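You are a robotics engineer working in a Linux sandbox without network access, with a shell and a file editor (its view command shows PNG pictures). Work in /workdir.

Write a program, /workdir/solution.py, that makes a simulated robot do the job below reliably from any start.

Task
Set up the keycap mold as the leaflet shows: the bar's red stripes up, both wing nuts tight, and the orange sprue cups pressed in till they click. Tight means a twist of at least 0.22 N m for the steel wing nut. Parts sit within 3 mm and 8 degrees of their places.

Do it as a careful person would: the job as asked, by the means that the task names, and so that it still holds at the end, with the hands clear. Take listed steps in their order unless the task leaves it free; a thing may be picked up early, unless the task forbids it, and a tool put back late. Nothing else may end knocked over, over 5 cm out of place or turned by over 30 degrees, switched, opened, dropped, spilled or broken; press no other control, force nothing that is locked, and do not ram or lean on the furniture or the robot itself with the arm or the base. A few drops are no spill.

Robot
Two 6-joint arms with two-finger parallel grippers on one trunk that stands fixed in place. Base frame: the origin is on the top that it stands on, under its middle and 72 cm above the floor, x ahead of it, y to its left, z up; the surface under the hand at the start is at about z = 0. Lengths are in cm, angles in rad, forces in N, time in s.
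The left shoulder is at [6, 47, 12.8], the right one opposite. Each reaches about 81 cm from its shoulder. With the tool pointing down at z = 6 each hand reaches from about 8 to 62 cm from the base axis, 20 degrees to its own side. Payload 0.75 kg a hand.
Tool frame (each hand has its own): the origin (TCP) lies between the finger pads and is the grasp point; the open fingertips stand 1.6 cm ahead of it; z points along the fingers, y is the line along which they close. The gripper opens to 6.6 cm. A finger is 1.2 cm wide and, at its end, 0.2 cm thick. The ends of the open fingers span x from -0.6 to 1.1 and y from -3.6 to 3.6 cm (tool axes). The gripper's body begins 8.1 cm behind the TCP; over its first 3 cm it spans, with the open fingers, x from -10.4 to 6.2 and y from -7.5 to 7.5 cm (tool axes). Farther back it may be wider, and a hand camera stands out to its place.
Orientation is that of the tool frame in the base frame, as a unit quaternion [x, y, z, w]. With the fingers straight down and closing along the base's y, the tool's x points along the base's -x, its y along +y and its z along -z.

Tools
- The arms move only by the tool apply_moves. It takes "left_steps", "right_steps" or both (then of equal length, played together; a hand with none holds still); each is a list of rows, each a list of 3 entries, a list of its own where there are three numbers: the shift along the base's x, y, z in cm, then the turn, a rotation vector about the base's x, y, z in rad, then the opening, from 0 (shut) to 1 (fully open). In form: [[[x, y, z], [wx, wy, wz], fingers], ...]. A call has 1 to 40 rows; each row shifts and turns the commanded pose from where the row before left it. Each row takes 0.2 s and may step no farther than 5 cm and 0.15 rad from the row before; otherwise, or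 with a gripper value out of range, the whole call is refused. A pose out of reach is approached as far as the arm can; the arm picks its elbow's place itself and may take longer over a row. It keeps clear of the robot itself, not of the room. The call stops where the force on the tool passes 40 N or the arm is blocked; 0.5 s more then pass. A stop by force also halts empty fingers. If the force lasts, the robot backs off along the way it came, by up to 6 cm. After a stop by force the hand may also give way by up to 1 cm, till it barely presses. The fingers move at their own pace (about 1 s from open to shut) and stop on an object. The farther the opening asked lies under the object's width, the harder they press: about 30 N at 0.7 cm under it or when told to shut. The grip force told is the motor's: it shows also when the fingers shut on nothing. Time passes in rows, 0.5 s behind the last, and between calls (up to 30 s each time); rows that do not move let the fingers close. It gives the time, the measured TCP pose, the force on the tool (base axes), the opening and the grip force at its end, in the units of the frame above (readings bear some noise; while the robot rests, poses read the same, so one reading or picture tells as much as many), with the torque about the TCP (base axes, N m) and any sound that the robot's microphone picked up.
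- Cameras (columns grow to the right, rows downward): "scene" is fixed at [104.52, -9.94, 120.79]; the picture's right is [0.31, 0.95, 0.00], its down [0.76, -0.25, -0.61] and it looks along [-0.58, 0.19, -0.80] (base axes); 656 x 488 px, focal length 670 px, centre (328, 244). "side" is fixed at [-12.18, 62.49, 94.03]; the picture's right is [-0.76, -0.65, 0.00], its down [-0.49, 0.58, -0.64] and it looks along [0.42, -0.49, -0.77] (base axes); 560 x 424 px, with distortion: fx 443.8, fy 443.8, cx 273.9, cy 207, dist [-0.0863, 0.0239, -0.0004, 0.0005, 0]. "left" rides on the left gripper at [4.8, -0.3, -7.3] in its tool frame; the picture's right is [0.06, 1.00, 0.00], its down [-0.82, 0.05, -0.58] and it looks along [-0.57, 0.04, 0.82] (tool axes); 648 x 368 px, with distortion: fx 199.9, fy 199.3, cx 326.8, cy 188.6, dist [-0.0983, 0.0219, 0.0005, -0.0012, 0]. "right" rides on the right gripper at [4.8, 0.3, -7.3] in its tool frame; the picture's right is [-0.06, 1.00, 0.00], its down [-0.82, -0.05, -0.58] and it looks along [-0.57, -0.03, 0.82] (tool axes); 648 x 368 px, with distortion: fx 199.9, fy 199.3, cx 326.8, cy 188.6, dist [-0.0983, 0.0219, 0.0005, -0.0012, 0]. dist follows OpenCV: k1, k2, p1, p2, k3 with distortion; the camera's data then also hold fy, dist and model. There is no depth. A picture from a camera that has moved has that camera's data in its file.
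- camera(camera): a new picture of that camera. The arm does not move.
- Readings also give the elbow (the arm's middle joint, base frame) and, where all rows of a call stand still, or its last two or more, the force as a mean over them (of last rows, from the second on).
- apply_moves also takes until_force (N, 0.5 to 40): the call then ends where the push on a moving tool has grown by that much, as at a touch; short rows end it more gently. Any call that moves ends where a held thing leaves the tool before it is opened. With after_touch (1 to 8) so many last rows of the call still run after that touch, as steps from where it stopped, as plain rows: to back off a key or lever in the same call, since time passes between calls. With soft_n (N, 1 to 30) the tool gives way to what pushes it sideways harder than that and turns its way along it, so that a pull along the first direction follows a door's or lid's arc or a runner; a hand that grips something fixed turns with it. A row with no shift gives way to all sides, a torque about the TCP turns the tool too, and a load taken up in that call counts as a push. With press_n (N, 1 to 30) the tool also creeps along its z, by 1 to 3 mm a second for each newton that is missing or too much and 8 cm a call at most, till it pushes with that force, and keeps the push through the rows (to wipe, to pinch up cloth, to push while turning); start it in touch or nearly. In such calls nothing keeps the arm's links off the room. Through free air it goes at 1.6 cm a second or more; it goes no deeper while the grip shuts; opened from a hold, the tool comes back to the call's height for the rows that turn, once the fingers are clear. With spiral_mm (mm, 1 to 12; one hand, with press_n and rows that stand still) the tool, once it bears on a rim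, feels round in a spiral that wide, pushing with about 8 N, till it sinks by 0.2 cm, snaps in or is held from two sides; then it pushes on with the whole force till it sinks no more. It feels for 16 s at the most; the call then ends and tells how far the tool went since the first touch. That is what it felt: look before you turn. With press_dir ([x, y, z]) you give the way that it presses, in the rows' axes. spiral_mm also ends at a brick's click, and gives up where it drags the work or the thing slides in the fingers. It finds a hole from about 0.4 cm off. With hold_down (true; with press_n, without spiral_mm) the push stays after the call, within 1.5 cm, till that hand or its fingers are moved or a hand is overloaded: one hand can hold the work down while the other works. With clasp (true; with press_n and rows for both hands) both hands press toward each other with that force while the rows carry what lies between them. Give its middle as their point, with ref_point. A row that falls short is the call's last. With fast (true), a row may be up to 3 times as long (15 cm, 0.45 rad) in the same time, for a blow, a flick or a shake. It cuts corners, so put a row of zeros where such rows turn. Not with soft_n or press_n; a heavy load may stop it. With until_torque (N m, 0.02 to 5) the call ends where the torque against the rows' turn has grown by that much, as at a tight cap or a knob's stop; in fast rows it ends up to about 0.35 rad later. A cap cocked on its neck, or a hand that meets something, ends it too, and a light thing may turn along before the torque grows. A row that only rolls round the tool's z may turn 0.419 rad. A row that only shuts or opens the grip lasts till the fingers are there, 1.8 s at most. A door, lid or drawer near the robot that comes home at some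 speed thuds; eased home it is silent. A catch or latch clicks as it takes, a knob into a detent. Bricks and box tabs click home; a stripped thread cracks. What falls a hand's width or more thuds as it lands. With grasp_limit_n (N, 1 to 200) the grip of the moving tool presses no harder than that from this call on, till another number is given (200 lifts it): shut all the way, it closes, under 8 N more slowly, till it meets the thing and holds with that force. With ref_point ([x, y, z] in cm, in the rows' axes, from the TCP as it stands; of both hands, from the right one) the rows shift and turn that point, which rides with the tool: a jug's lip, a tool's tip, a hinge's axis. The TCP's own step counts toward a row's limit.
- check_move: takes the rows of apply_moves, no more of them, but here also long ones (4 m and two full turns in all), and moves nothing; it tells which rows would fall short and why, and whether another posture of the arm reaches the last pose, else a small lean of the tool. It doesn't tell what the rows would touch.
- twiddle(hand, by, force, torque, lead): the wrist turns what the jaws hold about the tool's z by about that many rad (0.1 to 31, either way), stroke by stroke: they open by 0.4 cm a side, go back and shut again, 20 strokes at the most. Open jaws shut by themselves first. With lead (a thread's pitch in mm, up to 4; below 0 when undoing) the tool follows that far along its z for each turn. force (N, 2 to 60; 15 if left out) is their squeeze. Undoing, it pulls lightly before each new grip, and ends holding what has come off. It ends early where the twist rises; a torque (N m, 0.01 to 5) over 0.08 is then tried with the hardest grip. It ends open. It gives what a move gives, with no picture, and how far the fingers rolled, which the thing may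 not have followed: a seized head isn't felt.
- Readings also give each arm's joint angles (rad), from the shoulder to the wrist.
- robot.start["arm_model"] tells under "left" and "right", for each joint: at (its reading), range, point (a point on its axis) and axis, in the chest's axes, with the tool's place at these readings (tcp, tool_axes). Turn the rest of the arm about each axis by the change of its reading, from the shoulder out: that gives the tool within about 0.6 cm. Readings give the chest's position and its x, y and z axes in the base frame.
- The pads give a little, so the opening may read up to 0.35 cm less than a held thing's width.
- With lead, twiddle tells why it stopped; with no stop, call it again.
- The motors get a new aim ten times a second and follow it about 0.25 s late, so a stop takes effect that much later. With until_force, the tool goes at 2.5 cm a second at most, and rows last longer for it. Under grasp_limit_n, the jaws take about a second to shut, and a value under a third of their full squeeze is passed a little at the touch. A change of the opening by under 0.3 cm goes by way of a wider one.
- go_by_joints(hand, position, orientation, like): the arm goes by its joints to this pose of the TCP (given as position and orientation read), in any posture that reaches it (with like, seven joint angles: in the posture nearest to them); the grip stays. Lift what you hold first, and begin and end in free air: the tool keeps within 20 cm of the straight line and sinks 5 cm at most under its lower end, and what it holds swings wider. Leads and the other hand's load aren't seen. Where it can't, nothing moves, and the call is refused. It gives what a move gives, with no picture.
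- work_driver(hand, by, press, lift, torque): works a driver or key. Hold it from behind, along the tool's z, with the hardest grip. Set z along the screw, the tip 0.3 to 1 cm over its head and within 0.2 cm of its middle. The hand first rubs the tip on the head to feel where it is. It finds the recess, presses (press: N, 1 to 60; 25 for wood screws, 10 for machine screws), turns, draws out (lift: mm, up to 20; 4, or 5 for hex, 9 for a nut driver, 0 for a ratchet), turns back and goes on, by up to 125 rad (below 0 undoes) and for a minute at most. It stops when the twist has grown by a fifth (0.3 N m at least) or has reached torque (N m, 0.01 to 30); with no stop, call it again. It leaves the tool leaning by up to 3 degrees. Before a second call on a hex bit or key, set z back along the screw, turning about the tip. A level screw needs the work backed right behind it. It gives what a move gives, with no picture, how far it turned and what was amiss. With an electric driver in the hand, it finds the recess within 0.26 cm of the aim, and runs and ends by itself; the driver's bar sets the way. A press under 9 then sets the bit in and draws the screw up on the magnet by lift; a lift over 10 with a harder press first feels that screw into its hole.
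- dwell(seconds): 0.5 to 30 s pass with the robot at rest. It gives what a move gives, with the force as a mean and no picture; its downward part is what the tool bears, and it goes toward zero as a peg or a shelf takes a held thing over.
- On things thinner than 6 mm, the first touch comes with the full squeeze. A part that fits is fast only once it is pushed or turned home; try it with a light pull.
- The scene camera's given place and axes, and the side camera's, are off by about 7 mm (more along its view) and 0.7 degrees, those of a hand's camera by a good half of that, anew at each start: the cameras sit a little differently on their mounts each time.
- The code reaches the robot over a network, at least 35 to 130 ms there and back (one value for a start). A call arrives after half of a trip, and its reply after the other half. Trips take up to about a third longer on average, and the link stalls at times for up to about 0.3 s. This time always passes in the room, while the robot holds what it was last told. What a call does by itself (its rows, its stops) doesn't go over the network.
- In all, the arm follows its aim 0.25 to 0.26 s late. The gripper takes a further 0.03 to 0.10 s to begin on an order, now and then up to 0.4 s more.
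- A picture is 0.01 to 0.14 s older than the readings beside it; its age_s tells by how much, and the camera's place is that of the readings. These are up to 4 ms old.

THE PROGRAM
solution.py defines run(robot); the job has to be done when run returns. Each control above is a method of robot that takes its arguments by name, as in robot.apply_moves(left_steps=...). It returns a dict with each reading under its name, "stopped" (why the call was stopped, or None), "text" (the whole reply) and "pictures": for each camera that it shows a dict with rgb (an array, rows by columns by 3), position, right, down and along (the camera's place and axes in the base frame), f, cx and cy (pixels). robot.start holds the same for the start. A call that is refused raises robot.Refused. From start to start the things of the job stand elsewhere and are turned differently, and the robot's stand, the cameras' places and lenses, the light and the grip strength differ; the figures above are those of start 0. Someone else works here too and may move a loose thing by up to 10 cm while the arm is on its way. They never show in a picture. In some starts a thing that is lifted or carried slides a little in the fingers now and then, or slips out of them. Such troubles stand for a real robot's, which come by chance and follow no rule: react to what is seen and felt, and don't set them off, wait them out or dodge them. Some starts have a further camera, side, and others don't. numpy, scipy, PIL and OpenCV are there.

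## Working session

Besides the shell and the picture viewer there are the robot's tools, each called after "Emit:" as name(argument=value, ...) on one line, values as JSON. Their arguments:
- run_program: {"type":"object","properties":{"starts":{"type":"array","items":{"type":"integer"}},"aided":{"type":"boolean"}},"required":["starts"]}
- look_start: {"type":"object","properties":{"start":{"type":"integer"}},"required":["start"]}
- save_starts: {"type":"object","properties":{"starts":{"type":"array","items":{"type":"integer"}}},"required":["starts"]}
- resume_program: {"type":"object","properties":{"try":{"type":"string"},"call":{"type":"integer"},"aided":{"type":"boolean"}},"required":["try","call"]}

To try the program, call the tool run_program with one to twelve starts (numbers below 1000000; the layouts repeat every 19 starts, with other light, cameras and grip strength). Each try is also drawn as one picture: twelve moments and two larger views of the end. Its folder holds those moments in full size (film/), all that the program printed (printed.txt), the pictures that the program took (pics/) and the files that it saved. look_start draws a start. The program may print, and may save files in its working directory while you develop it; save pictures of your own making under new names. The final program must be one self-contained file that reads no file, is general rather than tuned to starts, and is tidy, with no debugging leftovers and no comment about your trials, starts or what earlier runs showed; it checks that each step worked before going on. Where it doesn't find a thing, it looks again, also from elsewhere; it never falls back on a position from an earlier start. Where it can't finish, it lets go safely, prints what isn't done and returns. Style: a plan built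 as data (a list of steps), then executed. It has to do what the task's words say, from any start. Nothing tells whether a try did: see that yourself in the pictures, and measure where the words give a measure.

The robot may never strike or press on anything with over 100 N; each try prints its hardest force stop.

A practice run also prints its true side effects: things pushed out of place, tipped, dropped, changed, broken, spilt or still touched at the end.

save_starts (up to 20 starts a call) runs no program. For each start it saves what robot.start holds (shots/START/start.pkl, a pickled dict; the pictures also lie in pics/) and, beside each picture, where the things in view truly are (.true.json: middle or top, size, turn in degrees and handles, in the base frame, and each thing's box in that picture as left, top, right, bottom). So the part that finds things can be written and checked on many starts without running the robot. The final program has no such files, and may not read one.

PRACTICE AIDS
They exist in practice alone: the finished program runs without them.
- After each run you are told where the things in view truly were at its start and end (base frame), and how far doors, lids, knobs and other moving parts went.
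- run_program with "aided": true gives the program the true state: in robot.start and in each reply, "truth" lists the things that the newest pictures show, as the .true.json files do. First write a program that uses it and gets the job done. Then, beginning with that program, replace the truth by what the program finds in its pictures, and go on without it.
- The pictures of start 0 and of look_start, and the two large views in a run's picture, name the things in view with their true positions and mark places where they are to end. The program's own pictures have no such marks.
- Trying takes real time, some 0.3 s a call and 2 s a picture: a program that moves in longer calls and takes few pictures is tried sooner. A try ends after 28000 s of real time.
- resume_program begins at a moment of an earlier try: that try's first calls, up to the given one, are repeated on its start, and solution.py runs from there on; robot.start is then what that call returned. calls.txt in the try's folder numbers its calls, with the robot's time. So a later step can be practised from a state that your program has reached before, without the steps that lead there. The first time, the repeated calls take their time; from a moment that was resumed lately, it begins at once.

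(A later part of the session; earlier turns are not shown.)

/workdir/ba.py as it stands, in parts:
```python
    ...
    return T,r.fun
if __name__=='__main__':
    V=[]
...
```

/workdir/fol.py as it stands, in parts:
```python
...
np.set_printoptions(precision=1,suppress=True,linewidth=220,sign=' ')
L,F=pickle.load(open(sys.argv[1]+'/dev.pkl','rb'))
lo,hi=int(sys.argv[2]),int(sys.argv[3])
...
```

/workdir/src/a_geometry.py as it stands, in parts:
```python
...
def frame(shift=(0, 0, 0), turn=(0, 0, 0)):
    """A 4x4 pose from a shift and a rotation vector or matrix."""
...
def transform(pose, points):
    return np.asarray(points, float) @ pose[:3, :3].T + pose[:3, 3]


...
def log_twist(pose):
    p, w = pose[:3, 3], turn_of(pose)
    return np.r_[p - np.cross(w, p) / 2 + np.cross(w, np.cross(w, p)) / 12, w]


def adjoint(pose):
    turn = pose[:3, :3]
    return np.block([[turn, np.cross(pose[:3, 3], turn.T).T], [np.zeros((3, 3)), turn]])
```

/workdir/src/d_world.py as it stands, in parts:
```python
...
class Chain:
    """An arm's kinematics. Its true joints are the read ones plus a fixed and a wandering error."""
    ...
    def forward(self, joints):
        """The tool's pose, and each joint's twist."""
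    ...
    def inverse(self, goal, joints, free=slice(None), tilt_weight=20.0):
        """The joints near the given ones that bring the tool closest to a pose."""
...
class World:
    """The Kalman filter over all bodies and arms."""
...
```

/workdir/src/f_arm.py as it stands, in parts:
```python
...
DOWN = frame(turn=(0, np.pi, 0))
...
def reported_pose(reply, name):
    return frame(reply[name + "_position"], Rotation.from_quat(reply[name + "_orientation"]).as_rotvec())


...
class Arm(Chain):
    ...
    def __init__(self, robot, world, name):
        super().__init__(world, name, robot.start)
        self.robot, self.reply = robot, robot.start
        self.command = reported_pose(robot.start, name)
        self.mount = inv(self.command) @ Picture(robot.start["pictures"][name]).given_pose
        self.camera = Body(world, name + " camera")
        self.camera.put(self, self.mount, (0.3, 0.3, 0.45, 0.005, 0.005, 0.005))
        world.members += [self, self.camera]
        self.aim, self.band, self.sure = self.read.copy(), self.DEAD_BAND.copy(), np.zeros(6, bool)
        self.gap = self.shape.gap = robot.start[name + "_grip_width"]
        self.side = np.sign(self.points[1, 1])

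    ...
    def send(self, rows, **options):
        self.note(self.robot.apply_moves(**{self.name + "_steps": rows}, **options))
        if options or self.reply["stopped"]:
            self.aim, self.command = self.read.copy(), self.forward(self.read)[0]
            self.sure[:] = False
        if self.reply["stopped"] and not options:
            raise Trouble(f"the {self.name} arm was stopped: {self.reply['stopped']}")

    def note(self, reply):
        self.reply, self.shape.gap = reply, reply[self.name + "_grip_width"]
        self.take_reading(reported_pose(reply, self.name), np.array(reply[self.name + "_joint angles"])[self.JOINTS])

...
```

```bash
cd /workdir; cat > cmd.py <<'E'
import pickle,sys,numpy as np
exec(open('/workdir/src/a_geometry.py').read()); 
for n in 'b_kit c_vision d_world e_find f_arm'.split(): exec(open('/workdir/src/%s.py'%n).read())
def load(run,start,name):
    L,F=pickle.load(open(run+'/dev.pkl','rb'))[:2]
    S=pickle.load(open('/workdir/shots/%d/start.pkl'%start,'rb'))
    ch=Chain(World(),name,S)
    cmd=reported_pose(S,name); cmd[:3,:3]=DOWN[:3,:3]
    q=ch.zero.copy(); out=[]
    for i,(n,k,r) in enumerate(L):
        if n!='apply_moves': continue
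        rows=k.get(name+'_steps') or []
        for s,w,g in rows:
            cmd=cmd.copy(); cmd[:3,3]+=s; cmd[:3,:3]=frame(turn=w)[:3,:3]@cmd[:3,:3]
        rd=ch.inverse(reported_pose(r,name),np.array(r[name+'_joint angles'])[ch.JOINTS])
        q=ch.inverse(cmd,rd)
        out.append(dict(n=i+1,rows=len(rows),cmd=cmd,q=q,rd=rd,pose=reported_pose(r,name),r=r,raw=np.array(r[name+'_joint angles'])[ch.JOINTS]))
    return out
if __name__=='__main__':
    o=load(sys.argv[1],int(sys.argv[2]),sys.argv[3]); f=lambda a:' '.join('%6.1f'%(x*1000) for x in a)
    p=o[0]
    for e in o:
        if int(sys.argv[4])<=e['n']<=int(sys.argv[5]) and e['rows']:
            print('%3d %2d'%(e['n'],e['rows']),'dq',f(e['q']-p['q']),'| lead',f(e['q']-e['rd']),'|',(e['cmd']-e['pose'])[:3,3].round(2),'J2 %.2f'%e['rd'][2])
        p=e
E
mv cmd.py cmdan.py; python3 cmdan.py runs/004_start2 2 right 0 215
```

```text
  3  6 dq  217.6  118.1   15.6   -3.3 -152.4  220.1 | lead    8.7   -6.6    7.9   -1.3  -27.8    5.2 | [-0.12  0.45  0.03] J2 1.46
  7  4 dq   23.9    4.8   -9.9  -81.3  -12.7   57.5 | lead    4.3   -2.4    0.5   -3.1  -19.1    5.6 | [0.06 0.37 0.1 ] J2 1.46
 11  8 dq -451.2 -163.2  323.7   23.8 -152.9 -453.7 | lead   -6.6  -16.7   14.1    3.9  -20.7   -1.1 | [ 0.06 -0.14  0.17] J2 1.77
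 28  7 dq   32.6 -389.3  413.7   -9.7  -24.6   41.2 | lead    3.8  -10.9   19.6   -0.7  -22.2    5.7 | [-0.13 -0.   -0.32] J2 2.18
111 16 dq  -60.5  369.0   70.9  336.9 -543.7 -1804.7 | lead    7.1    7.8   10.2    3.4  -28.1   -7.0 | [-0.02  0.19 -0.45] J2 2.26
113  5 dq    3.5   60.2   50.2   32.4 -118.9  -40.7 | lead   10.5   13.8    9.0    5.1  -32.6   -7.0 | [-0.05  0.26 -0.57] J2 2.31
115  2 dq    3.9    2.2  -20.6   -7.8   -9.6    8.6 | lead   11.9   14.4  -10.0   -1.8  -27.4    8.7 | [ 0.46  0.62 -0.13] J2 2.31
117  2 dq   -0.1   -0.0    0.0   22.6   -7.4  -24.8 | lead    6.2   12.8   -5.6   14.4  -27.5  -17.9 | [ 0.38  0.57 -0.15] J2 2.30
119  2 dq    0.1   -0.7   -0.0  -20.0   12.0   23.4 | lead    5.9   13.4   -6.1    2.0  -23.6    3.0 | [ 0.38  0.41 -0.2 ] J2 2.31
121  2 dq    0.1    1.2    0.0   -1.8  -12.1    3.4 | lead    4.0   14.3   -5.4    5.2  -25.9    0.2 | [ 0.42  0.4  -0.23] J2 2.30
123  2 dq   -0.0    0.3   -0.0    1.8   10.0   -0.8 | lead    5.1   13.0   -3.2    3.2  -22.0    3.9 | [ 0.28  0.33 -0.26] J2 2.30
125  1 dq   -0.0    0.0    0.0    0.0   -0.0   -0.0 | lead    5.7   13.1   -3.7   -0.1  -22.3    5.6 | [ 0.3   0.32 -0.26] J2 2.30
126 17 dq  567.1  685.4 -1250.3 -256.8  460.6  734.1 | lead    2.1   -2.8    8.8    0.1  -20.0   -6.1 | [-0.05  0.21 -0.04] J2 1.04
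128  2 dq  -15.3  -22.3   35.6    1.6  -39.4   -3.3 | lead  -10.1  -14.6    4.9   -6.6  -19.1   -0.8 | [0.79 0.04 0.79] J2 1.08
130  2 dq    0.1  -17.4   -0.8   -8.4  -29.3   14.2 | lead   -1.0  -31.0    3.6   -8.1  -19.8   14.9 | [0.36 0.33 1.83] J2 1.08
132  3 dq   17.4   21.1  -26.4   -5.2   41.8    7.4 | lead    8.3   -8.2  -12.3   -1.5  -12.9    6.7 | [-0.21  0.71  0.99] J2 1.07
134  2 dq   -0.2    0.3    0.0   18.5  -26.6  -22.5 | lead    6.4   -8.6   -3.5    6.0  -23.6   -6.7 | [-0.24  0.71  0.79] J2 1.06
136  2 dq    3.5   -4.0    6.0  -13.3   19.3   21.3 | lead    7.1  -12.7   -1.2   -1.6   -6.5    7.0 | [-0.29  0.34  0.83] J2 1.06
138  2 dq   -0.0   -8.4   -0.7   -2.8   -7.1    1.2 | lead    6.5  -21.9    0.3    1.3  -19.3    4.3 | [-0.21  0.57  1.4 ] J2 1.06
140  5 dq   -0.2   16.0    1.6    0.8  -22.6  -14.8 | lead    5.4   -6.0    2.3    0.5  -17.9   -2.0 | [-0.19  0.41  0.39] J2 1.06
142  2 dq   -0.0  -38.8   -4.3    0.0    1.6    0.0 | lead    5.1  -38.2   -2.1   -3.3  -19.3    3.1 | [-0.03  0.59  2.48] J2 1.06
143  4 dq    0.1   -4.8  -66.2   -0.0   77.3   10.3 | lead    5.4  -40.3    7.2   -3.0  -22.1   11.1 | [-0.13  0.38  2.29] J2 0.99
145 13 dq -110.0 -616.9 1087.9  -93.9 -132.1  -91.5 | lead   -5.9    8.4   12.4   -0.3  -29.8    0.4 | [ 0.21  0.02 -0.59] J2 2.07
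147  6 dq   13.9   79.5   56.7   -3.8 -117.2   22.4 | lead    8.0   13.0    4.2   -3.6  -20.8    9.7 | [-0.13  0.23 -0.52] J2 2.13
149  2 dq    0.0   14.1  -14.6   -1.9   -4.7    3.7 | lead    7.0   12.0   -7.0   -5.4  -26.7    9.2 | [ 0.16  0.7  -0.22] J2 2.13
151  2 dq  -16.1    4.8   -1.8   -1.9   -4.5    0.6 | lead   -5.5   13.0   -8.7   -5.3  -23.5   11.9 | [ 0.53  0.49 -0.21] J2 2.13
153  2 dq   -0.0   -7.0    0.1   -0.0  -19.6    0.0 | lead   -4.4    4.7   -7.1   -2.2  -25.2    7.8 | [0.47 0.57 0.03] J2 2.13
155  2 dq   -0.1   -3.9   -0.1   16.4   10.0  -18.4 | lead   -3.3    1.3   -6.2    3.4  -15.6    0.3 | [0.29 0.45 0.11] J2 2.13
157  2 dq    0.1   -3.3   -0.0  -10.0    0.5   11.2 | lead   -3.6   -1.7   -6.2   -5.8  -19.9   12.1 | [0.47 0.49 0.22] J2 2.13
159  1 dq   -0.0    0.0   -0.0    0.0    0.0   -0.0 | lead   -2.5   -1.8   -5.2   -5.9  -20.8   11.9 | [0.43 0.49 0.2 ] J2 2.13
160 13 dq  102.3  566.2 -1066.2  -11.1  503.9  109.0 | lead    5.8   -0.2    2.8   -2.9  -10.2    5.0 | [-0.19  0.23 -0.07] J2 1.05
162  3 dq   -0.3   20.3  -24.1   13.9   18.9  -25.6 | lead    5.2   -2.9   -9.1    1.4  -14.9    0.9 | [-0.08  0.62  0.43] J2 1.04
164  2 dq    0.1  -40.7   -2.1  -10.5  -25.4   14.6 | lead    5.7  -31.0   -0.2   -4.1  -13.4   15.0 | [-0.06  0.46  1.72] J2 1.03
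166  4 dq    5.6   43.4  -10.1   -8.9   41.1   11.0 | lead    6.7   -0.6   -7.9   -5.6   -9.7    9.9 | [-0.09  0.47  0.28] J2 1.03
168  2 dq   -0.0  -11.9   -0.4   -2.9  -27.0   -0.0 | lead    5.7  -13.8    3.3   -3.8  -23.1    3.8 | [-0.06  0.52  0.67] J2 1.02
170  3 dq    2.6    7.9   -6.6   -3.2   34.0   -0.2 | lead    5.4   -6.3   -5.2   -0.2  -10.1    1.8 | [-0.13  0.45  0.5 ] J2 1.02
172  2 dq    0.1   -8.6   -0.4   -2.2  -23.1   10.2 | lead    3.2  -14.7   -5.3    2.8  -18.7    6.9 | [-0.01  0.62  0.96] J2 1.02
174  6 dq   -0.0   19.3    2.0   -3.6   -4.8   -0.0 | lead    2.6   -1.1    4.8   -0.2  -15.2    5.8 | [-0.06  0.24 -0.08] J2 1.01
176  2 dq    0.0  -45.6   -4.5    0.0    1.6   -0.2 | lead    2.6  -35.6    1.2   -1.4  -18.5    5.3 | [0.06 0.49 1.93] J2 1.01
177  4 dq    0.0   -5.1  -79.2    0.0   84.8   -5.9 | lead    2.8  -32.6    0.2   -1.4  -17.8    3.3 | [0.02 0.41 1.8 ] J2 0.93
179 11 dq -273.5 -473.4  965.7   43.0 -429.3 -251.9 | lead   -3.1    8.9    5.4   -2.1  -20.7    1.2 | [ 0.22  0.05 -0.47] J2 1.89
181  6 dq   15.7   66.4   41.4  -14.3  -95.9   12.6 | lead    7.3   11.3    1.3   -2.3  -15.1    5.8 | [-0.11  0.28 -0.45] J2 1.94
183  2 dq   -0.0   -3.5    0.1   -3.6  -25.4    1.6 | lead    6.3    8.2   -0.1   -4.7  -15.3    6.5 | [-0.   0.3 -0.3] J2 1.94
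185  3 dq    0.0   12.2  -12.6   -2.5   33.3    1.2 | lead    6.1   11.1  -11.4   -4.4  -13.3    6.5 | [ 0.21  0.58 -0.14] J2 1.94
187  2 dq   -0.0    2.7   -3.6   -0.7   -3.1    0.5 | lead    5.7    7.4   -8.9   -3.1  -18.5    7.0 | [ 0.23  0.62 -0.06] J2 1.93
189  2 dq  -12.0   -1.6    0.1    0.7   -0.0    1.1 | lead   -3.3    5.9   -7.9   -4.3  -16.9    9.4 | [ 0.49  0.35 -0.02] J2 1.93
191  2 dq   -0.1    0.3    0.2    0.1  -23.3   -3.4 | lead   -4.1    5.6   -6.7   -1.1  -18.8    2.8 | [ 0.46  0.36 -0.04] J2 1.93
193  1 dq   -0.0   -0.0    0.0    0.0   -0.0   -0.0 | lead   -3.6    6.4   -8.3   -1.5   -9.6    4.7 | [ 0.38  0.26 -0.03] J2 1.93
194 11 dq  219.9  218.7 -515.5  -15.5  294.8  191.8 | lead    2.9    2.4    6.2   -4.6  -15.9    2.5 | [-0.    0.14 -0.28] J2 1.40
196  3 dq  -12.5    2.8   26.6    0.3  -27.7  -11.5 | lead   -5.0    3.6    3.6   -3.5  -12.5   -7.0 | [ 0.32 -0.02 -0.26] J2 1.43
198  2 dq   -0.0  -42.6   -1.1    0.1  -20.5   -1.1 | lead   -4.0  -26.5    1.0    0.9  -17.2    1.1 | [0.33 0.32 1.28] J2 1.43
200  3 dq   11.1   40.7   -9.8    5.4   21.2    6.7 | lead    5.7    1.4   -6.2    3.0  -15.0    6.5 | [-0.11  0.58  0.12] J2 1.43
202  2 dq   -0.0  -41.2   -1.1   -0.0  -23.7    0.8 | lead    5.3  -27.3   -7.3    1.3  -18.2    5.7 | [0.02 0.76 1.58] J2 1.43
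204  3 dq   -0.0   39.8    1.9   -5.9   22.6   -0.2 | lead    4.1    1.6   -1.8   -0.8  -11.6    4.8 | [-0.06  0.34 -0.01] J2 1.42
206  2 dq   -0.0   -7.8   -0.1    0.0  -16.4    0.0 | lead    4.0   -6.7   -1.5   -3.4  -18.1    5.2 | [0.05 0.47 0.4 ] J2 1.42
208  6 dq    0.0   23.0    1.1    1.1  -11.2    1.1 | lead    5.0    4.6   -0.7   -4.1  -12.2    5.4 | [-0.06  0.29 -0.19] J2 1.42
210  2 dq   -0.0  -48.8   -2.0    0.0    0.4   -0.1 | lead    4.2  -26.7   -3.0    2.1  -14.3    3.2 | [-0.03  0.56  1.42] J2 1.42
211  4 dq    0.0  -27.9  -50.2    0.1   73.4   -5.6 | lead    4.6  -25.1   -5.9    2.0  -18.5   -3.9 | [-0.01  0.64  1.44] J2 1.38
```

```bash
cd /workdir; ls runs/004_start2/pics | head -20; cat runs/004_start2/pics/$(ls runs/004_start2/pics | grep json | sed -n 8p); python3 - <<'E'
import pickle,numpy as np
L,F=pickle.load(open('runs/004_start2/dev.pkl','rb'))
for i,(n,k,r) in enumerate(L[:146]):
    if n=='apply_moves' and (i>100 or 26<i<40): print(i+1,[a[0] for a in k],r['right_position'],r['right_orientation'],r['right_joint angles'],r['chest position'])
print(L[130][2])
print(L[129][2]['text'])
E
```

```text
000_left.json
000_left.png
000_right.json
000_right.png
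000_scene.json
000_scene.png
000_side.json
000_side.png
002_left.json
002_left.png
004_right.json
004_right.png
007_left.json
007_left.png
010_right.json
010_right.png
012_left.json
012_left.png
015_right.json
015_right.png
{"position": [20.48, -11.38, 27.89], "right": [0.091, 0.9958, -0.016], "down": [0.7675, -0.06, 0.6382], "along": [0.6346, -0.0703, -0.7697], "f": 199.9, "cx": 326.8, "cy": 188.6, "fy": 199.3, "dist": [-0.0983, 0.0219, 0.0005, -0.0012, 0], "model": "radial", "age_s": 0.026}28 ['r'] [24.98, -33.37, 16.77] [0.013, 0.999, -0.021, 0.028] [0.681, -0.405, 0.0, 2.178, -0.07, 1.354, 0.721] [0.0, 0.0, 12.81]
29 ['l'] [24.93, -33.4, 16.74] [0.013, 0.999, -0.021, 0.028] [0.682, -0.407, 0.0, 2.18, -0.07, 1.354, 0.721] [0.0, 0.0, 12.81]
31 ['l'] [24.92, -33.39, 16.74] [0.013, 0.999, -0.022, 0.028] [0.682, -0.407, 0.0, 2.182, -0.07, 1.354, 0.721] [0.0, 0.0, 12.81]
33 ['l'] [24.91, -33.4, 16.73] [0.013, 0.999, -0.022, 0.028] [0.682, -0.407, 0.0, 2.182, -0.07, 1.354, 0.721] [0.0, 0.0, 12.81]
35 ['l'] [24.9, -33.4, 16.72] [0.013, 0.999, -0.022, 0.027] [0.682, -0.407, 0.0, 2.182, -0.07, 1.354, 0.721] [0.0, 0.0, 12.81]
37 ['l'] [24.88, -33.41, 16.71] [0.013, 0.999, -0.022, 0.027] [0.682, -0.408, 0.0, 2.182, -0.07, 1.354, 0.721] [0.0, 0.0, 12.81]
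39 ['l'] [24.87, -33.41, 16.71] [0.013, 0.999, -0.022, 0.027] [0.682, -0.408, 0.0, 2.183, -0.07, 1.354, 0.721] [0.0, 0.0, 12.81]
103 ['l'] [24.71, -33.46, 16.72] [0.011, 0.999, -0.022, 0.028] [0.688, -0.412, 0.0, 2.187, -0.072, 1.356, 0.724] [0.0, 0.0, 12.81]
105 ['l'] [24.71, -33.46, 16.72] [0.011, 0.999, -0.022, 0.028] [0.688, -0.412, 0.0, 2.187, -0.072, 1.356, 0.724] [0.0, 0.0, 12.81]
107 ['l'] [24.71, -33.46, 16.72] [0.011, 0.999, -0.022, 0.028] [0.688, -0.412, 0.0, 2.187, -0.072, 1.356, 0.724] [0.0, 0.0, 12.81]
108 ['l'] [24.71, -33.46, 16.72] [0.011, 0.999, -0.022, 0.028] [0.688, -0.412, 0.0, 2.187, -0.072, 1.356, 0.724] [0.0, 0.0, 12.81]
110 ['l'] [24.71, -33.46, 16.72] [0.011, 0.999, -0.022, 0.028] [0.688, -0.414, 0.0, 2.187, -0.072, 1.356, 0.724] [0.0, 0.0, 12.81]
111 ['r'] [29.26, -25.84, 5.93] [-0.683, 0.72, 0.085, 0.082] [0.616, -0.056, 0.0, 2.26, 0.265, 0.815, -1.072] [0.0, 0.0, 12.81]
113 ['r'] [29.19, -25.95, 3.23] [-0.682, 0.721, 0.083, 0.088] [0.618, -0.002, 0.0, 2.311, 0.295, 0.7, -1.114] [0.0, 0.0, 12.81]
115 ['r'] [29.45, -25.76, 3.25] [-0.685, 0.718, 0.08, 0.095] [0.621, 0.0, 0.0, 2.307, 0.29, 0.688, -1.114] [0.0, 0.0, 12.81]
117 ['r'] [29.56, -25.41, 3.35] [-0.684, 0.718, 0.081, 0.1] [0.627, 0.002, 0.0, 2.306, 0.298, 0.679, -1.114] [0.0, 0.0, 12.81]
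119 ['r'] [29.44, -25.55, 3.34] [-0.686, 0.717, 0.08, 0.096] [0.627, 0.002, 0.0, 2.304, 0.29, 0.688, -1.114] [0.0, 0.0, 12.81]
121 ['r'] [29.62, -25.47, 3.36] [-0.685, 0.717, 0.077, 0.1] [0.627, 0.002, 0.0, 2.304, 0.29, 0.679, -1.112] [0.0, 0.0, 12.81]
123 ['r'] [29.57, -25.46, 3.36] [-0.686, 0.717, 0.079, 0.098] [0.627, 0.002, 0.0, 2.304, 0.291, 0.681, -1.112] [0.0, 0.0, 12.81]
125 ['r'] [29.55, -25.45, 3.36] [-0.685, 0.717, 0.08, 0.098] [0.627, 0.002, 0.0, 2.302, 0.293, 0.684, -1.114] [0.0, 0.0, 12.81]
126 ['r'] [26.78, 7.78, 7.36] [-0.695, 0.707, 0.068, 0.11] [1.197, 0.703, 0.0, 1.04, 0.037, 1.141, -0.37] [0.0, 0.0, 12.81]
128 ['r'] [26.77, 7.63, 6.82] [-0.695, 0.706, 0.073, 0.114] [1.194, 0.693, 0.0, 1.079, 0.045, 1.103, -0.377] [0.0, 0.0, 12.81]
130 ['r'] [27.59, 7.89, 7.01] [-0.692, 0.707, 0.075, 0.129] [1.185, 0.691, 0.0, 1.08, 0.037, 1.072, -0.377] [0.0, 0.0, 12.81]
132 ['r'] [27.18, 7.62, 7.28] [-0.692, 0.709, 0.067, 0.12] [1.192, 0.691, 0.0, 1.066, 0.026, 1.11, -0.363] [0.0, 0.0, 12.81]
134 ['r'] [27.1, 8.21, 7.64] [-0.693, 0.705, 0.076, 0.129] [1.194, 0.691, 0.0, 1.058, 0.038, 1.094, -0.374] [0.0, 0.0, 12.81]
136 ['r'] [26.99, 8.11, 7.49] [-0.692, 0.706, 0.073, 0.127] [1.197, 0.691, 0.0, 1.063, 0.031, 1.094, -0.365] [0.0, 0.0, 12.81]
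138 ['r'] [27.03, 8.03, 7.48] [-0.692, 0.707, 0.07, 0.126] [1.197, 0.691, 0.0, 1.063, 0.026, 1.098, -0.36] [0.0, 0.0, 12.81]
140 ['r'] [27.13, 8.49, 7.63] [-0.694, 0.703, 0.075, 0.137] [1.199, 0.691, 0.0, 1.063, 0.028, 1.073, -0.37] [0.0, 0.0, 12.81]
142 ['r'] [27.04, 8.5, 8.0] [-0.695, 0.701, 0.077, 0.138] [1.199, 0.686, 0.0, 1.061, 0.031, 1.079, -0.374] [0.0, 0.0, 12.81]
143 ['r'] [27.12, 8.72, 10.38] [-0.695, 0.701, 0.077, 0.137] [1.199, 0.682, 0.0, 0.986, 0.03, 1.159, -0.372] [0.0, 0.0, 12.81]
145 ['r'] [21.96, -18.07, 7.97] [0.712, -0.702, 0.023, -0.019] [1.1, 0.017, 0.0, 2.068, -0.065, 1.035, -0.454] [0.0, 0.0, 12.81]
{'stopped': None, 'text': 'taken', 'taken': '', 'truth': [{'name': 'pink mold block', 'centre': [27.2, 7.5, 3.2], 'size': [3.2, 3.2, 2.2], 'yaw': -90.0, 'tilt': 0, 'foot_top_z': [2.1, 4.3]}, {'name': 'small mold core', 'centre': [27.8, 7.6, 5.3], 'size': [3.2, 3.2, 1.6], 'yaw': -90.0, 'tilt': 2, 'foot_top_z': [4.4, 6.1]}, {'name': 'teal mold block', 'centre': [27.2, 1.5, 3.2], 'size': [5.1, 3.2, 2.2], 'yaw': -89.0, 'tilt': 0, 'foot_top_z': [2.1, 4.3]}, {'name': 'large mold core', 'centre': [21.7, -18.5, 1.7], 'size': [5.1, 3.2, 1.6], 'yaw': -89.0, 'tilt': 0, 'foot_top_z': [0.9, 2.5]}, {'name': 'yellow mold block', 'centre': [27.2, -4.5, 3.2], 'size': [4.1, 3.2, 2.2], 'yaw': -90.0, 'tilt': 0, 'foot_top_z': [2.1, 4.3]}, {'name': 'medium mold core', 'centre': [29.2, -17.5, 1.7], 'size': [4.1, 3.2, 1.6], 'yaw': -91.0, 'tilt': 0, 'foot_top_z': [0.9, 2.5]}, {'name': 'mold clamp bar', 'centre': [18.7, 1.5, 2.3], 'size': [25.2, 3.0, 0.8], 'yaw': -90.0, 'tilt': 0, 'foot_top_z': [1.9, 2.7]}, {'name': 'steel wing nut', 'centre': [38.2, 24.5, 1.9], 'size': [3.6, 1.6, 1.9], 'yaw': -90.0, 'tilt': 0, 'foot_top_z': [0.9, 2.8]}, {'name': 'steel wing nut', 'centre': [38.2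, 31.5, 1.9], 'size': [3.6, 1.6, 1.9], 'yaw': -90.0, 'tilt': 0, 'foot_top_z': [0.9, 2.8]}, {'name': 'sprue cup', 'centre': [38.2, -22.5, 2.0], 'size': [2.3, 2.3, 2.2], 'yaw': -90.0, 'tilt': 0, 'foot_top_z': [0.9, 3.1]}, {'name': 'sprue cup', 'centre': [38.2, -27.8, 2.0], 'size': [2.3, 2.3, 2.2], 'yaw': -90.0, 'tilt': 0, 'foot_top_z': [0.9, 3.1]}, {'name': 'sprue cup', 'centre': [38.2, -33.1, 2.0], 'size': [2.3, 2.3, 2.2], 'yaw': -90.0, 'tilt': 0, 'foot_top_z': [0.9, 3.1]}, {'name': 'mold clamp base', 'centre': [27.2, 1.5, 4.3], 'size': [26.0, 7.2, 6.8], 'yaw': -90.0, 'tilt': 0, 'foot_top_z': [0.9, 7.7]}, {'name': 'keycap mold board', 'centre': [30.7, 1.5, 1.0], 'size': [76.0, 32.0, 1.9], 'yaw': -90.0, 'tilt': 0, 'foot_top_z': [0.0, 1.9]}, {'name': 'keycap mold leaflet', 'centre': [58.7, 43.4, 13.3], 'size': [42.0, 19.3, 26.5], 'yaw': -89.0, 'tilt': 0, 'foot_top_z': [0.0, 26.5]}, {'name': 'purple t-shirt', 'centre': [33.1, 70.1, 2.4], 'corners': [[36.2, 59.4, 1.3], [43.4, 76.5, 0.2], [24.8, 81.6, 1.3], [22.4, 64.1, 0.5]], 'top_z': 7.0, 'own_corners': [[26.3, 69.1, 0.1], [28.8, 69.3, 0.2], [36.4, 65.6, 0.1], [25.6, 81.0, 0.1]], 'lies_open': 0.2, 'neck': [37.7, 75.1, 0.2]}]}
t: 138.0
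left_position: [24.12, 33.46, 16.7]
left_orientation: [-0.025, 0.999, 0.02, 0.013]
left_contact_force: [0.7, 0.4, -0.8]
left_moment: [0.01, 0.0, -0.03]
left_grip_width: 4.42
left_grip_force: 0.1
left_joint angles: [0.682, -0.417, 0.0, 2.187, -0.047, 1.377, 0.742]
left_elbow: [0.81, 51.2, 42.6]
right_position: [27.59, 7.89, 7.01]
right_orientation: [-0.692, 0.707, 0.075, 0.129]
right_contact_force: [0.3, 3.2, -0.7]
right_moment: [-0.01, 0.01, 0.02]
right_grip_width: 3.07
right_grip_force: 33.1
right_joint angles: [1.185, 0.691, 0.0, 1.08, 0.037, 1.072, -0.377]
right_elbow: [14.9, -24.99, 32.11]
right joints allow a turn about the tool's z of: [3.316, -2.618]
chest position: [0.0, 0.0, 12.81]
chest axes: [[1.0, 0.0, 0.0], [0.0, 1.0, 0.0], [0.0, 0.0, 1.0]]
```

```bash
cd /workdir; head -20 runs/004_start2/calls.txt; ls runs/004_start2/pics | wc -l; cat > t7.py <<'E'
from cmdan import *
import json,glob
np.set_printoptions(precision=3,suppress=True,linewidth=200)
run='runs/004_start2'
L,F=pickle.load(open(run+'/dev.pkl','rb'))
S=pickle.load(open('shots/2/start.pkl','rb'))
fs=sorted(glob.glob(run+'/pics/*.json'))[4:]
cams=[(i,k['camera']) for i,(n,k,r) in enumerate(L) if n=='camera']
print(len(fs),len(cams))
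def gp(d): return frame(d["position"], np.array([d["right"], d["down"], d["along"]]).T)
for name in ('right',):
    M0=inv(reported_pose(S,name))@gp(S['pictures'][name]); print(M0)
    for f,(i,c) in zip(fs,cams):
        if c!=name: continue
        assert c in f
        r=[r for n,k,r in L[:i] if n=='apply_moves'][-1]
        G=gp(json.load(open(f))); P=reported_pose(r,name)
        T=G@inv(M0)
        print(i,f[-14:],log_twist(inv(P)@T)*[1,1,1,1000,1000,1000],(T-P)[:3,3])
E
python3 t7.py
```

```text
1 1.9 s apply_moves
2 2.0 s camera
3 4.2 s apply_moves
4 4.4 s camera
5 6.1 s apply_moves
6 6.2 s camera
7 11.4 s apply_moves
8 11.6 s camera
9 15.8 s apply_moves
10 15.9 s camera
11 20.3 s apply_moves
12 20.4 s camera
13 24.8 s apply_moves
14 25.0 s camera
15 27.0 s apply_moves
16 27.2 s camera
17 28.4 s apply_moves
18 28.6 s camera
19 29.7 s apply_moves
20 29.8 s camera
206
99 99
[[-0.059 -0.818 -0.572  4.743]
 [ 0.998 -0.049 -0.033  0.107]
 [-0.    -0.573  0.82  -7.285]
 [ 0.     0.     0.     1.   ]]
3 004_right.json [ 0.021  0.022  0.005  0.566 -1.64  -2.061] [-0.021  0.022 -0.006]
7 010_right.json [-0.025  0.014 -0.068  0.51  -1.209 -0.621] [0.02  0.015 0.069]
11 015_right.json [ 0.012  0.02   0.001 -1.753 -0.623 -0.729] [-0.012  0.021 -0.003]
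111 131_right.json [ 0.177  0.169 -0.082 -1.225 -4.862 -0.301] [-0.178 -0.182  0.04 ]
113 133_right.json [ 0.191  0.163 -0.075 -0.469 -4.624 -0.809] [-0.174 -0.194  0.027]
115 135_right.json [ 0.16   0.152 -0.076 -0.555 -2.145  0.802] [-0.16  -0.166  0.032]
117 137_right.json [ 0.162  0.159 -0.11  -0.034 -4.079  0.869] [-0.17  -0.176  0.061]
119 139_right.json [ 0.166  0.149 -0.072 -1.121 -2.925 -0.577] [-0.157 -0.171  0.026]
121 142_right.json [ 0.185  0.158 -0.093 -2.88  -4.53  -1.093] [-0.169 -0.194  0.039]
123 144_right.json [ 0.18   0.15  -0.102  0.473 -4.992  0.861] [-0.161 -0.193  0.05 ]
126 148_right.json [ 0.196  0.148 -0.098 -0.552 -4.146 -1.414] [-0.156 -0.211  0.037]
128 150_right.json [ 0.176  0.138 -0.118 -0.228 -5.699 -0.087] [-0.146 -0.197  0.06 ]
130 152_right.json [ 0.172  0.175 -0.105  0.986 -5.153  0.741] [-0.185 -0.189  0.038]
132 154_right.json [ 0.163  0.175 -0.102 -1.411 -3.095  0.011] [-0.184 -0.179  0.043]
134 156_right.json [ 0.151  0.183 -0.111 -1.352 -4.296 -0.789] [-0.192 -0.172  0.049]
136 158_right.json [ 0.176  0.185 -0.078 -0.584 -3.871 -1.332] [-0.192 -0.185  0.012]
138 161_right.json [ 0.155  0.203 -0.067 -0.735 -5.314  0.252] [-0.209 -0.161  0.005]
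140 163_right.json [ 0.172  0.192 -0.104 -0.841 -5.34  -0.183] [-0.201 -0.191  0.031]
143 166_right.json [ 0.19   0.164 -0.105 -0.373 -3.868 -0.627] [-0.172 -0.21   0.029]
145 169_right.json [ 0.189  0.163 -0.066 -0.902 -4.616  0.232] [-0.164 -0.191  0.057]
147 171_right.json [ 0.209  0.209  0.008 -2.924 -2.413 -0.878] [-0.207 -0.211 -0.015]
149 173_right.json [ 0.17   0.151 -0.013 -0.682 -4.348 -1.576] [-0.151 -0.171  0.01 ]
151 175_right.json [ 0.168  0.192 -0.035 -0.655 -3.193 -0.091] [-0.193 -0.169  0.03 ]
153 177_right.json [ 0.174  0.175 -0.041 -1.335 -4.643 -2.471] [-0.176 -0.174  0.033]
155 179_right.json [ 0.165  0.201 -0.037 -1.334 -4.115 -0.442] [-0.202 -0.167  0.027]
157 182_right.json [ 0.192  0.153 -0.039 -0.028 -3.332 -1.527] [-0.153 -0.193  0.033]
160 185_right.json [ 0.192  0.183 -0.036 -0.905 -2.986 -0.705] [-0.193 -0.185  0.021]
162 187_right.json [ 0.178  0.173 -0.044 -1.429 -3.846  0.075] [-0.179 -0.174  0.038]
164 189_right.json [ 0.187  0.179 -0.049 -0.055 -4.233  0.755] [-0.186 -0.184  0.03 ]
166 192_right.json [ 0.166  0.171 -0.018 -0.007 -5.413  1.26 ] [-0.178 -0.16   0.01 ]
168 194_right.json [ 0.192  0.147 -0.043 -1.189 -4.12  -1.423] [-0.157 -0.186  0.031]
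170 196_right.json [ 0.187  0.162 -0.028 -1.167 -4.258 -0.833] [-0.17  -0.181  0.019]
172 198_right.json [ 0.162  0.215 -0.057 -2.316 -5.156  0.195] [-0.225 -0.153  0.04 ]
174 200_right.json [ 0.187  0.168 -0.029 -2.152 -3.802 -0.322] [-0.176 -0.181  0.013]
177 204_right.json [ 0.16   0.177 -0.056 -1.7   -3.935 -0.586] [-0.188 -0.152  0.038]
179 206_right.json [ 0.147  0.172 -0.023 -2.085 -3.489 -0.194] [-0.179 -0.14   0.017]
181 208_right.json [ 0.197  0.192 -0.07  -0.62  -3.472 -1.607] [-0.201 -0.189  0.065]
183 210_right.json [ 0.181  0.183 -0.055 -1.61  -3.438 -1.275] [-0.191 -0.175  0.044]
185 212_right.json [ 0.196  0.17  -0.04  -0.218 -3.876 -1.697] [-0.177 -0.189  0.04 ]
187 215_right.json [ 0.149  0.179 -0.053 -1.36  -4.979 -0.277] [-0.185 -0.142  0.052]
189 217_right.json [ 0.17   0.17  -0.04  -0.21  -3.54  -1.089] [-0.177 -0.163  0.038]
191 219_right.json [ 0.158  0.157 -0.03  -0.456 -5.846 -0.733] [-0.164 -0.152  0.024]
194 222_right.json [ 0.212  0.201 -0.016 -0.288 -3.324 -1.263] [-0.207 -0.206 -0.001]
196 224_right.json [ 0.188  0.184 -0.036 -0.582 -3.748 -1.627] [-0.191 -0.183  0.021]
198 227_right.json [ 0.17   0.195 -0.057 -1.252 -4.876 -1.255] [-0.203 -0.167  0.035]
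200 229_right.json [ 0.17   0.191 -0.031 -0.661 -5.609 -0.365] [-0.196 -0.166  0.015]
202 231_right.json [ 0.159  0.184 -0.068 -1.3   -3.759  0.454] [-0.192 -0.157  0.046]
204 233_right.json [ 0.203  0.157 -0.062 -1.365 -4.886  0.857] [-0.165 -0.2    0.047]
206 235_right.json [ 0.175  0.181 -0.047 -1.898 -5.727 -0.46 ] [-0.187 -0.172  0.028]
208 237_right.json [ 0.181  0.181 -0.073  0.201 -4.803 -1.496] [-0.19  -0.179  0.053]
211 241_right.json [ 0.174  0.173 -0.043 -1.108 -4.024 -2.014] [-0.181 -0.17   0.019]
```

```bash
cd /workdir; cat > t8.py <<'E'
from cmdan import *
from scipy.optimize import least_squares
np.set_printoptions(precision=1,suppress=True,linewidth=200)
D=[]
for s in (1,2,4):
    S=pickle.load(open('shots/%d/start.pkl'%s,'rb'))
    for name in ('left','right'):
        o=[e for e in load('runs/004_start%d'%s,s,name) if e['rows']]
        ch=Chain(World(),name,S)
        for a,b in zip(o,o[1:]):
            pose,tw=ch.forward(b['rd'])
            J=adjoint(frame(-pose[:3,3]))@tw
            mv=b['rd']-a['rd']
            # levers: dz of tcp-ish point per joint
            pts=[transform(pose,(0,0,-12)), np.array(b['r'][name+'_elbow'])]
            lev=[(adjoint(frame(-p))@tw)[2] for p in pts]
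            D.append(dict(run=(s,name),n=b['n'],lead=b['q']-b['rd'],Ji=inv(J)[:,:3],mv=mv,lev=lev,rows=b['rows'],f=b['r'][name+'_contact_force'],q=b['rd']))
pickle.dump(D,open('fr.pkl','wb'))
runs=sorted(set(d['run'] for d in D))
def model(x,d):
    off=x[:18].reshape(6,3)[runs.index(d['run'])]
    P=x[18:].reshape(6,4)
    g=d['lev'][0]/30
    return d['Ji']@off*1000+np.sign(d['mv'])*(P[:,0]+P[:,1]*abs(g))+P[:,2]+P[:,3]*g
def res(x):
    return np.r_[np.concatenate([(d['lead']*1000-model(x,d))*(abs(d['mv'])>0.006)*(abs(d['f'][2])<4) for d in D]),x*0.05]
r=least_squares(res,np.zeros(42),loss='soft_l1',f_scale=1.5)
print(r.x[:18].reshape(6,3)*10);print(r.x[18:].reshape(6,4))
R=res(r.x)[:-42].reshape(-1,6)
for j in range(6): print(j,(R[:,j]!=0).sum(),np.percentile(abs(R[R[:,j]!=0,j]),[50,80,95]))
for j in (1,2):
  for run in runs[2:4]:
    print(j,run)
    for d,e in zip(D,R):
        if e[j] and d['run']==run:
            off=r.x[:18].reshape(6,3)[runs.index(d['run'])]
            print('  n%3d rows%2d mv %7.1f lev %5.1f lead %6.1f res %5.1f'%(d['n'],d['rows'],d['mv'][j]*1000,d['lev'][0][j],(d['lead']-d['Ji']@off)[j]*1000,e[j]))
E
python3 t8.py
```

```text
[[ -1.7  -0.9 -11. ]
 [ -0.2   0.2  -7.7]
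 [ -1.3  -0.5  -9.1]
 [ -0.1   0.4  -6. ]
 [ -0.8  -1.1 -11.1]
 [ -0.8   0.8  -6.3]]
[[  4.2  -0.   -2.2  -0. ]
 [ -7.   12.1  15.8  22. ]
 [ 13.   -8.6  -7.7   0.5]
 [  1.9 -58.4  -0.8  16. ]
 [  1.5   0.4  -0.3  49.5]
 [  3.3  -0.    3.7   0.1]]
0 70 [2.4 4.9 8.5]
1 138 [ 2.5  6.9 17.4]
2 131 [ 3.5  7.6 13.2]
3 119 [2.3 4.5 6.5]
4 205 [2.5 4.8 7.6]
5 121 [ 3.4  7.  12.9]
1 (2, 'left')
  n  5 rows 4 mv     9.7 lev -40.1 lead   -5.6 res  -1.1
  n  9 rows 8 mv  -160.8 lev -34.8 lead  -15.9 res   0.8
  n 13 rows16 mv    69.2 lev -33.4 lead    0.7 res   3.0
  n 15 rows 5 mv    56.7 lev -33.2 lead   -1.2 res   0.9
  n 29 rows16 mv   601.4 lev -54.4 lead  -11.5 res  -2.4
  n 41 rows 2 mv    -7.2 lev -54.1 lead  -38.8 res  -0.2
  n 45 rows 2 mv   -11.7 lev -54.0 lead  -28.7 res   9.9
  n 46 rows 4 mv   -18.2 lev -54.1 lead  -33.6 res   5.0
  n 48 rows16 mv  -826.4 lev -26.9 lead    0.3 res   8.2
  n 50 rows 6 mv    87.8 lev -26.9 lead    6.6 res   6.7
  n 52 rows 5 mv    22.3 lev -27.1 lead   -0.9 res  -0.8
  n 59 rows16 mv   645.1 lev -50.6 lead   -8.2 res  -0.3
  n 61 rows 2 mv   -19.8 lev -50.2 lead  -33.2 res   1.0
  n 76 rows 4 mv   -17.3 lev -50.5 lead  -38.5 res  -3.9
  n 78 rows12 mv  -579.9 lev -31.1 lead   -1.6 res  11.0
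  n 80 rows 5 mv    74.6 lev -31.2 lead   -6.0 res  -4.5
  n 88 rows 2 mv   -25.5 lev -31.1 lead  -22.8 res -10.2
  n 90 rows 3 mv    33.6 lev -31.4 lead   -5.3 res  -3.7
  n 93 rows12 mv   349.5 lev -45.2 lead   -7.9 res  -1.8
  n 95 rows 3 mv    -9.1 lev -44.9 lead  -33.7 res  -5.5
  n108 rows 4 mv   -32.9 lev -44.9 lead  -31.5 res  -3.2
  n110 rows17 mv  -800.6 lev -22.9 lead  -13.1 res  -9.9
1 (2, 'right')
  n 11 rows 8 mv  -148.9 lev -35.2 lead  -21.1 res  -3.9
  n 28 rows 7 mv  -395.1 lev -23.1 lead  -15.9 res -12.4
  n111 rows16 mv   350.3 lev -29.6 lead   -6.0 res  -5.0
  n113 rows 5 mv    54.2 lev -29.3 lead   -2.2 res  -1.3
  n126 rows17 mv   701.3 lev -55.5 lead   -8.9 res   0.6
  n128 rows 2 mv   -10.5 lev -55.3 lead  -21.3 res  18.7
  n142 rows 2 mv    -6.5 lev -55.6 lead  -44.3 res  -4.0
  n145 rows13 mv  -665.6 lev -32.8 lead   -2.8 res  11.6
  n147 rows 6 mv    74.9 lev -32.6 lead   -0.8 res   1.1
  n149 rows 2 mv    15.1 lev -32.7 lead   -2.0 res   0.0
  n160 rows13 mv   564.5 lev -53.3 lead   -5.9 res   2.9
  n162 rows 3 mv    23.1 lev -53.4 lead   -8.9 res  -0.1
  n164 rows 2 mv   -12.5 lev -53.7 lead  -36.5 res   1.7
  n166 rows 4 mv    12.9 lev -53.5 lead   -6.4 res   2.5
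  n176 rows 2 mv   -11.0 lev -53.8 lead  -40.9 res  -2.6
  n177 rows 4 mv    -8.1 lev -53.9 lead  -35.8 res   2.6
  n179 rows11 mv  -514.9 lev -37.6 lead   -1.4 res  18.6
  n181 rows 6 mv    64.0 lev -37.6 lead   -0.8 res   2.8
  n185 rows 3 mv     9.2 lev -37.6 lead   -1.1 res   2.5
  n187 rows 2 mv     6.4 lev -37.8 lead   -4.8 res  -1.2
  n194 rows11 mv   222.6 lev -47.9 lead   -5.1 res   1.9
  n198 rows 2 mv   -12.6 lev -47.6 lead  -34.3 res  -3.0
  n200 rows 3 mv    12.8 lev -47.6 lead   -6.6 res   0.3
  n202 rows 2 mv   -12.6 lev -47.7 lead  -35.0 res  -3.6
  n204 rows 3 mv    10.9 lev -47.7 lead   -6.3 res   0.7
  n208 rows 6 mv    11.7 lev -48.0 lead   -3.5 res   3.5
  n210 rows 2 mv   -17.5 lev -47.9 lead  -34.5 res  -2.9
  n211 rows 4 mv   -29.5 lev -47.8 lead  -31.5 res  -0.0
2 (2, 'left')
  n  5 rows 4 mv   -10.2 lev -29.9 lead  -17.1 res  -4.4
  n  9 rows 8 mv   332.5 lev -29.4 lead   -9.3 res  -5.8
  n 13 rows16 mv   290.3 lev -25.9 lead   -5.7 res  -3.2
  n 15 rows 5 mv    57.0 lev -24.1 lead   -3.1 res  -1.1
  n 29 rows16 mv -1071.8 lev -30.3 lead    1.0 res  13.6
  n 31 rows 2 mv    27.4 lev -30.2 lead    4.0 res   7.8
  n 46 rows 4 mv   -57.0 lev -30.8 lead  -24.1 res -11.7
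  n 48 rows16 mv  1212.5 lev -25.8 lead   -3.2 res  -0.7
  n 50 rows 6 mv    63.8 lev -23.1 lead   -5.7 res  -4.1
  n 59 rows16 mv -1069.5 lev -28.7 lead   -0.3 res  12.7
  n 61 rows 2 mv    40.4 lev -28.7 lead   -4.2 res  -0.8
  n 76 rows 4 mv   -59.3 lev -29.3 lead  -15.2 res  -2.3
  n 78 rows12 mv   890.4 lev -25.4 lead   -3.4 res  -1.1
  n 80 rows 5 mv    43.7 lev -23.3 lead    3.4 res   5.1
  n 90 rows 3 mv   -12.4 lev -23.1 lead  -14.2 res   0.3
  n 93 rows12 mv  -621.4 lev -27.3 lead   -2.3 res  11.1
  n 95 rows 3 mv    30.4 lev -27.3 lead   -0.9 res   2.0
  n108 rows 4 mv   -40.6 lev -27.9 lead  -16.4 res  -3.2
  n110 rows17 mv   628.3 lev -29.3 lead   -2.2 res   1.3
2 (2, 'right')
  n 11 rows 8 mv   310.1 lev -29.5 lead   -1.0 res   2.6
  n 28 rows 7 mv   408.2 lev -29.5 lead    3.2 res   6.8
  n111 rows16 mv    80.3 lev -25.3 lead    1.6 res   3.9
  n113 rows 5 mv    51.4 lev -23.4 lead    2.2 res   4.0
  n126 rows17 mv -1262.8 lev -31.6 lead   -0.3 res  11.9
  n128 rows 2 mv    39.5 lev -31.5 lead   -3.5 res   0.7
  n132 rows 3 mv   -10.5 lev -31.6 lead  -21.2 res  -8.9
  n134 rows 2 mv    -8.8 lev -31.9 lead  -12.6 res  -0.4
  n143 rows 4 mv   -75.5 lev -32.3 lead   -4.9 res   7.2
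  n145 rows13 mv  1082.7 lev -26.3 lead    3.3 res   6.0
  n147 rows 6 mv    64.9 lev -23.9 lead   -2.2 res  -0.4
  n160 rows13 mv -1074.2 lev -29.9 lead   -7.3 res   5.5
  n162 rows 3 mv   -12.2 lev -29.5 lead  -18.5 res  -5.7
  n164 rows 2 mv   -11.0 lev -30.1 lead  -10.6 res   2.1
  n168 rows 2 mv   -11.6 lev -29.9 lead   -6.9 res   5.8
  n174 rows 6 mv    -8.2 lev -29.9 lead   -5.3 res   7.4
  n177 rows 4 mv   -78.1 lev -30.2 lead  -14.1 res  -1.5
  n179 rows11 mv   960.5 lev -26.6 lead   -2.8 res  -0.1
  n181 rows 6 mv    45.5 lev -24.8 lead   -4.6 res  -2.4
  n187 rows 2 mv    -6.1 lev -24.5 lead  -14.4 res  -0.3
  n194 rows11 mv  -530.0 lev -28.9 lead   -2.3 res  10.7
  n196 rows 3 mv    29.2 lev -28.6 lead   -4.2 res  -0.8
  n211 rows 4 mv   -47.4 lev -29.6 lead  -16.1 res  -3.3
```

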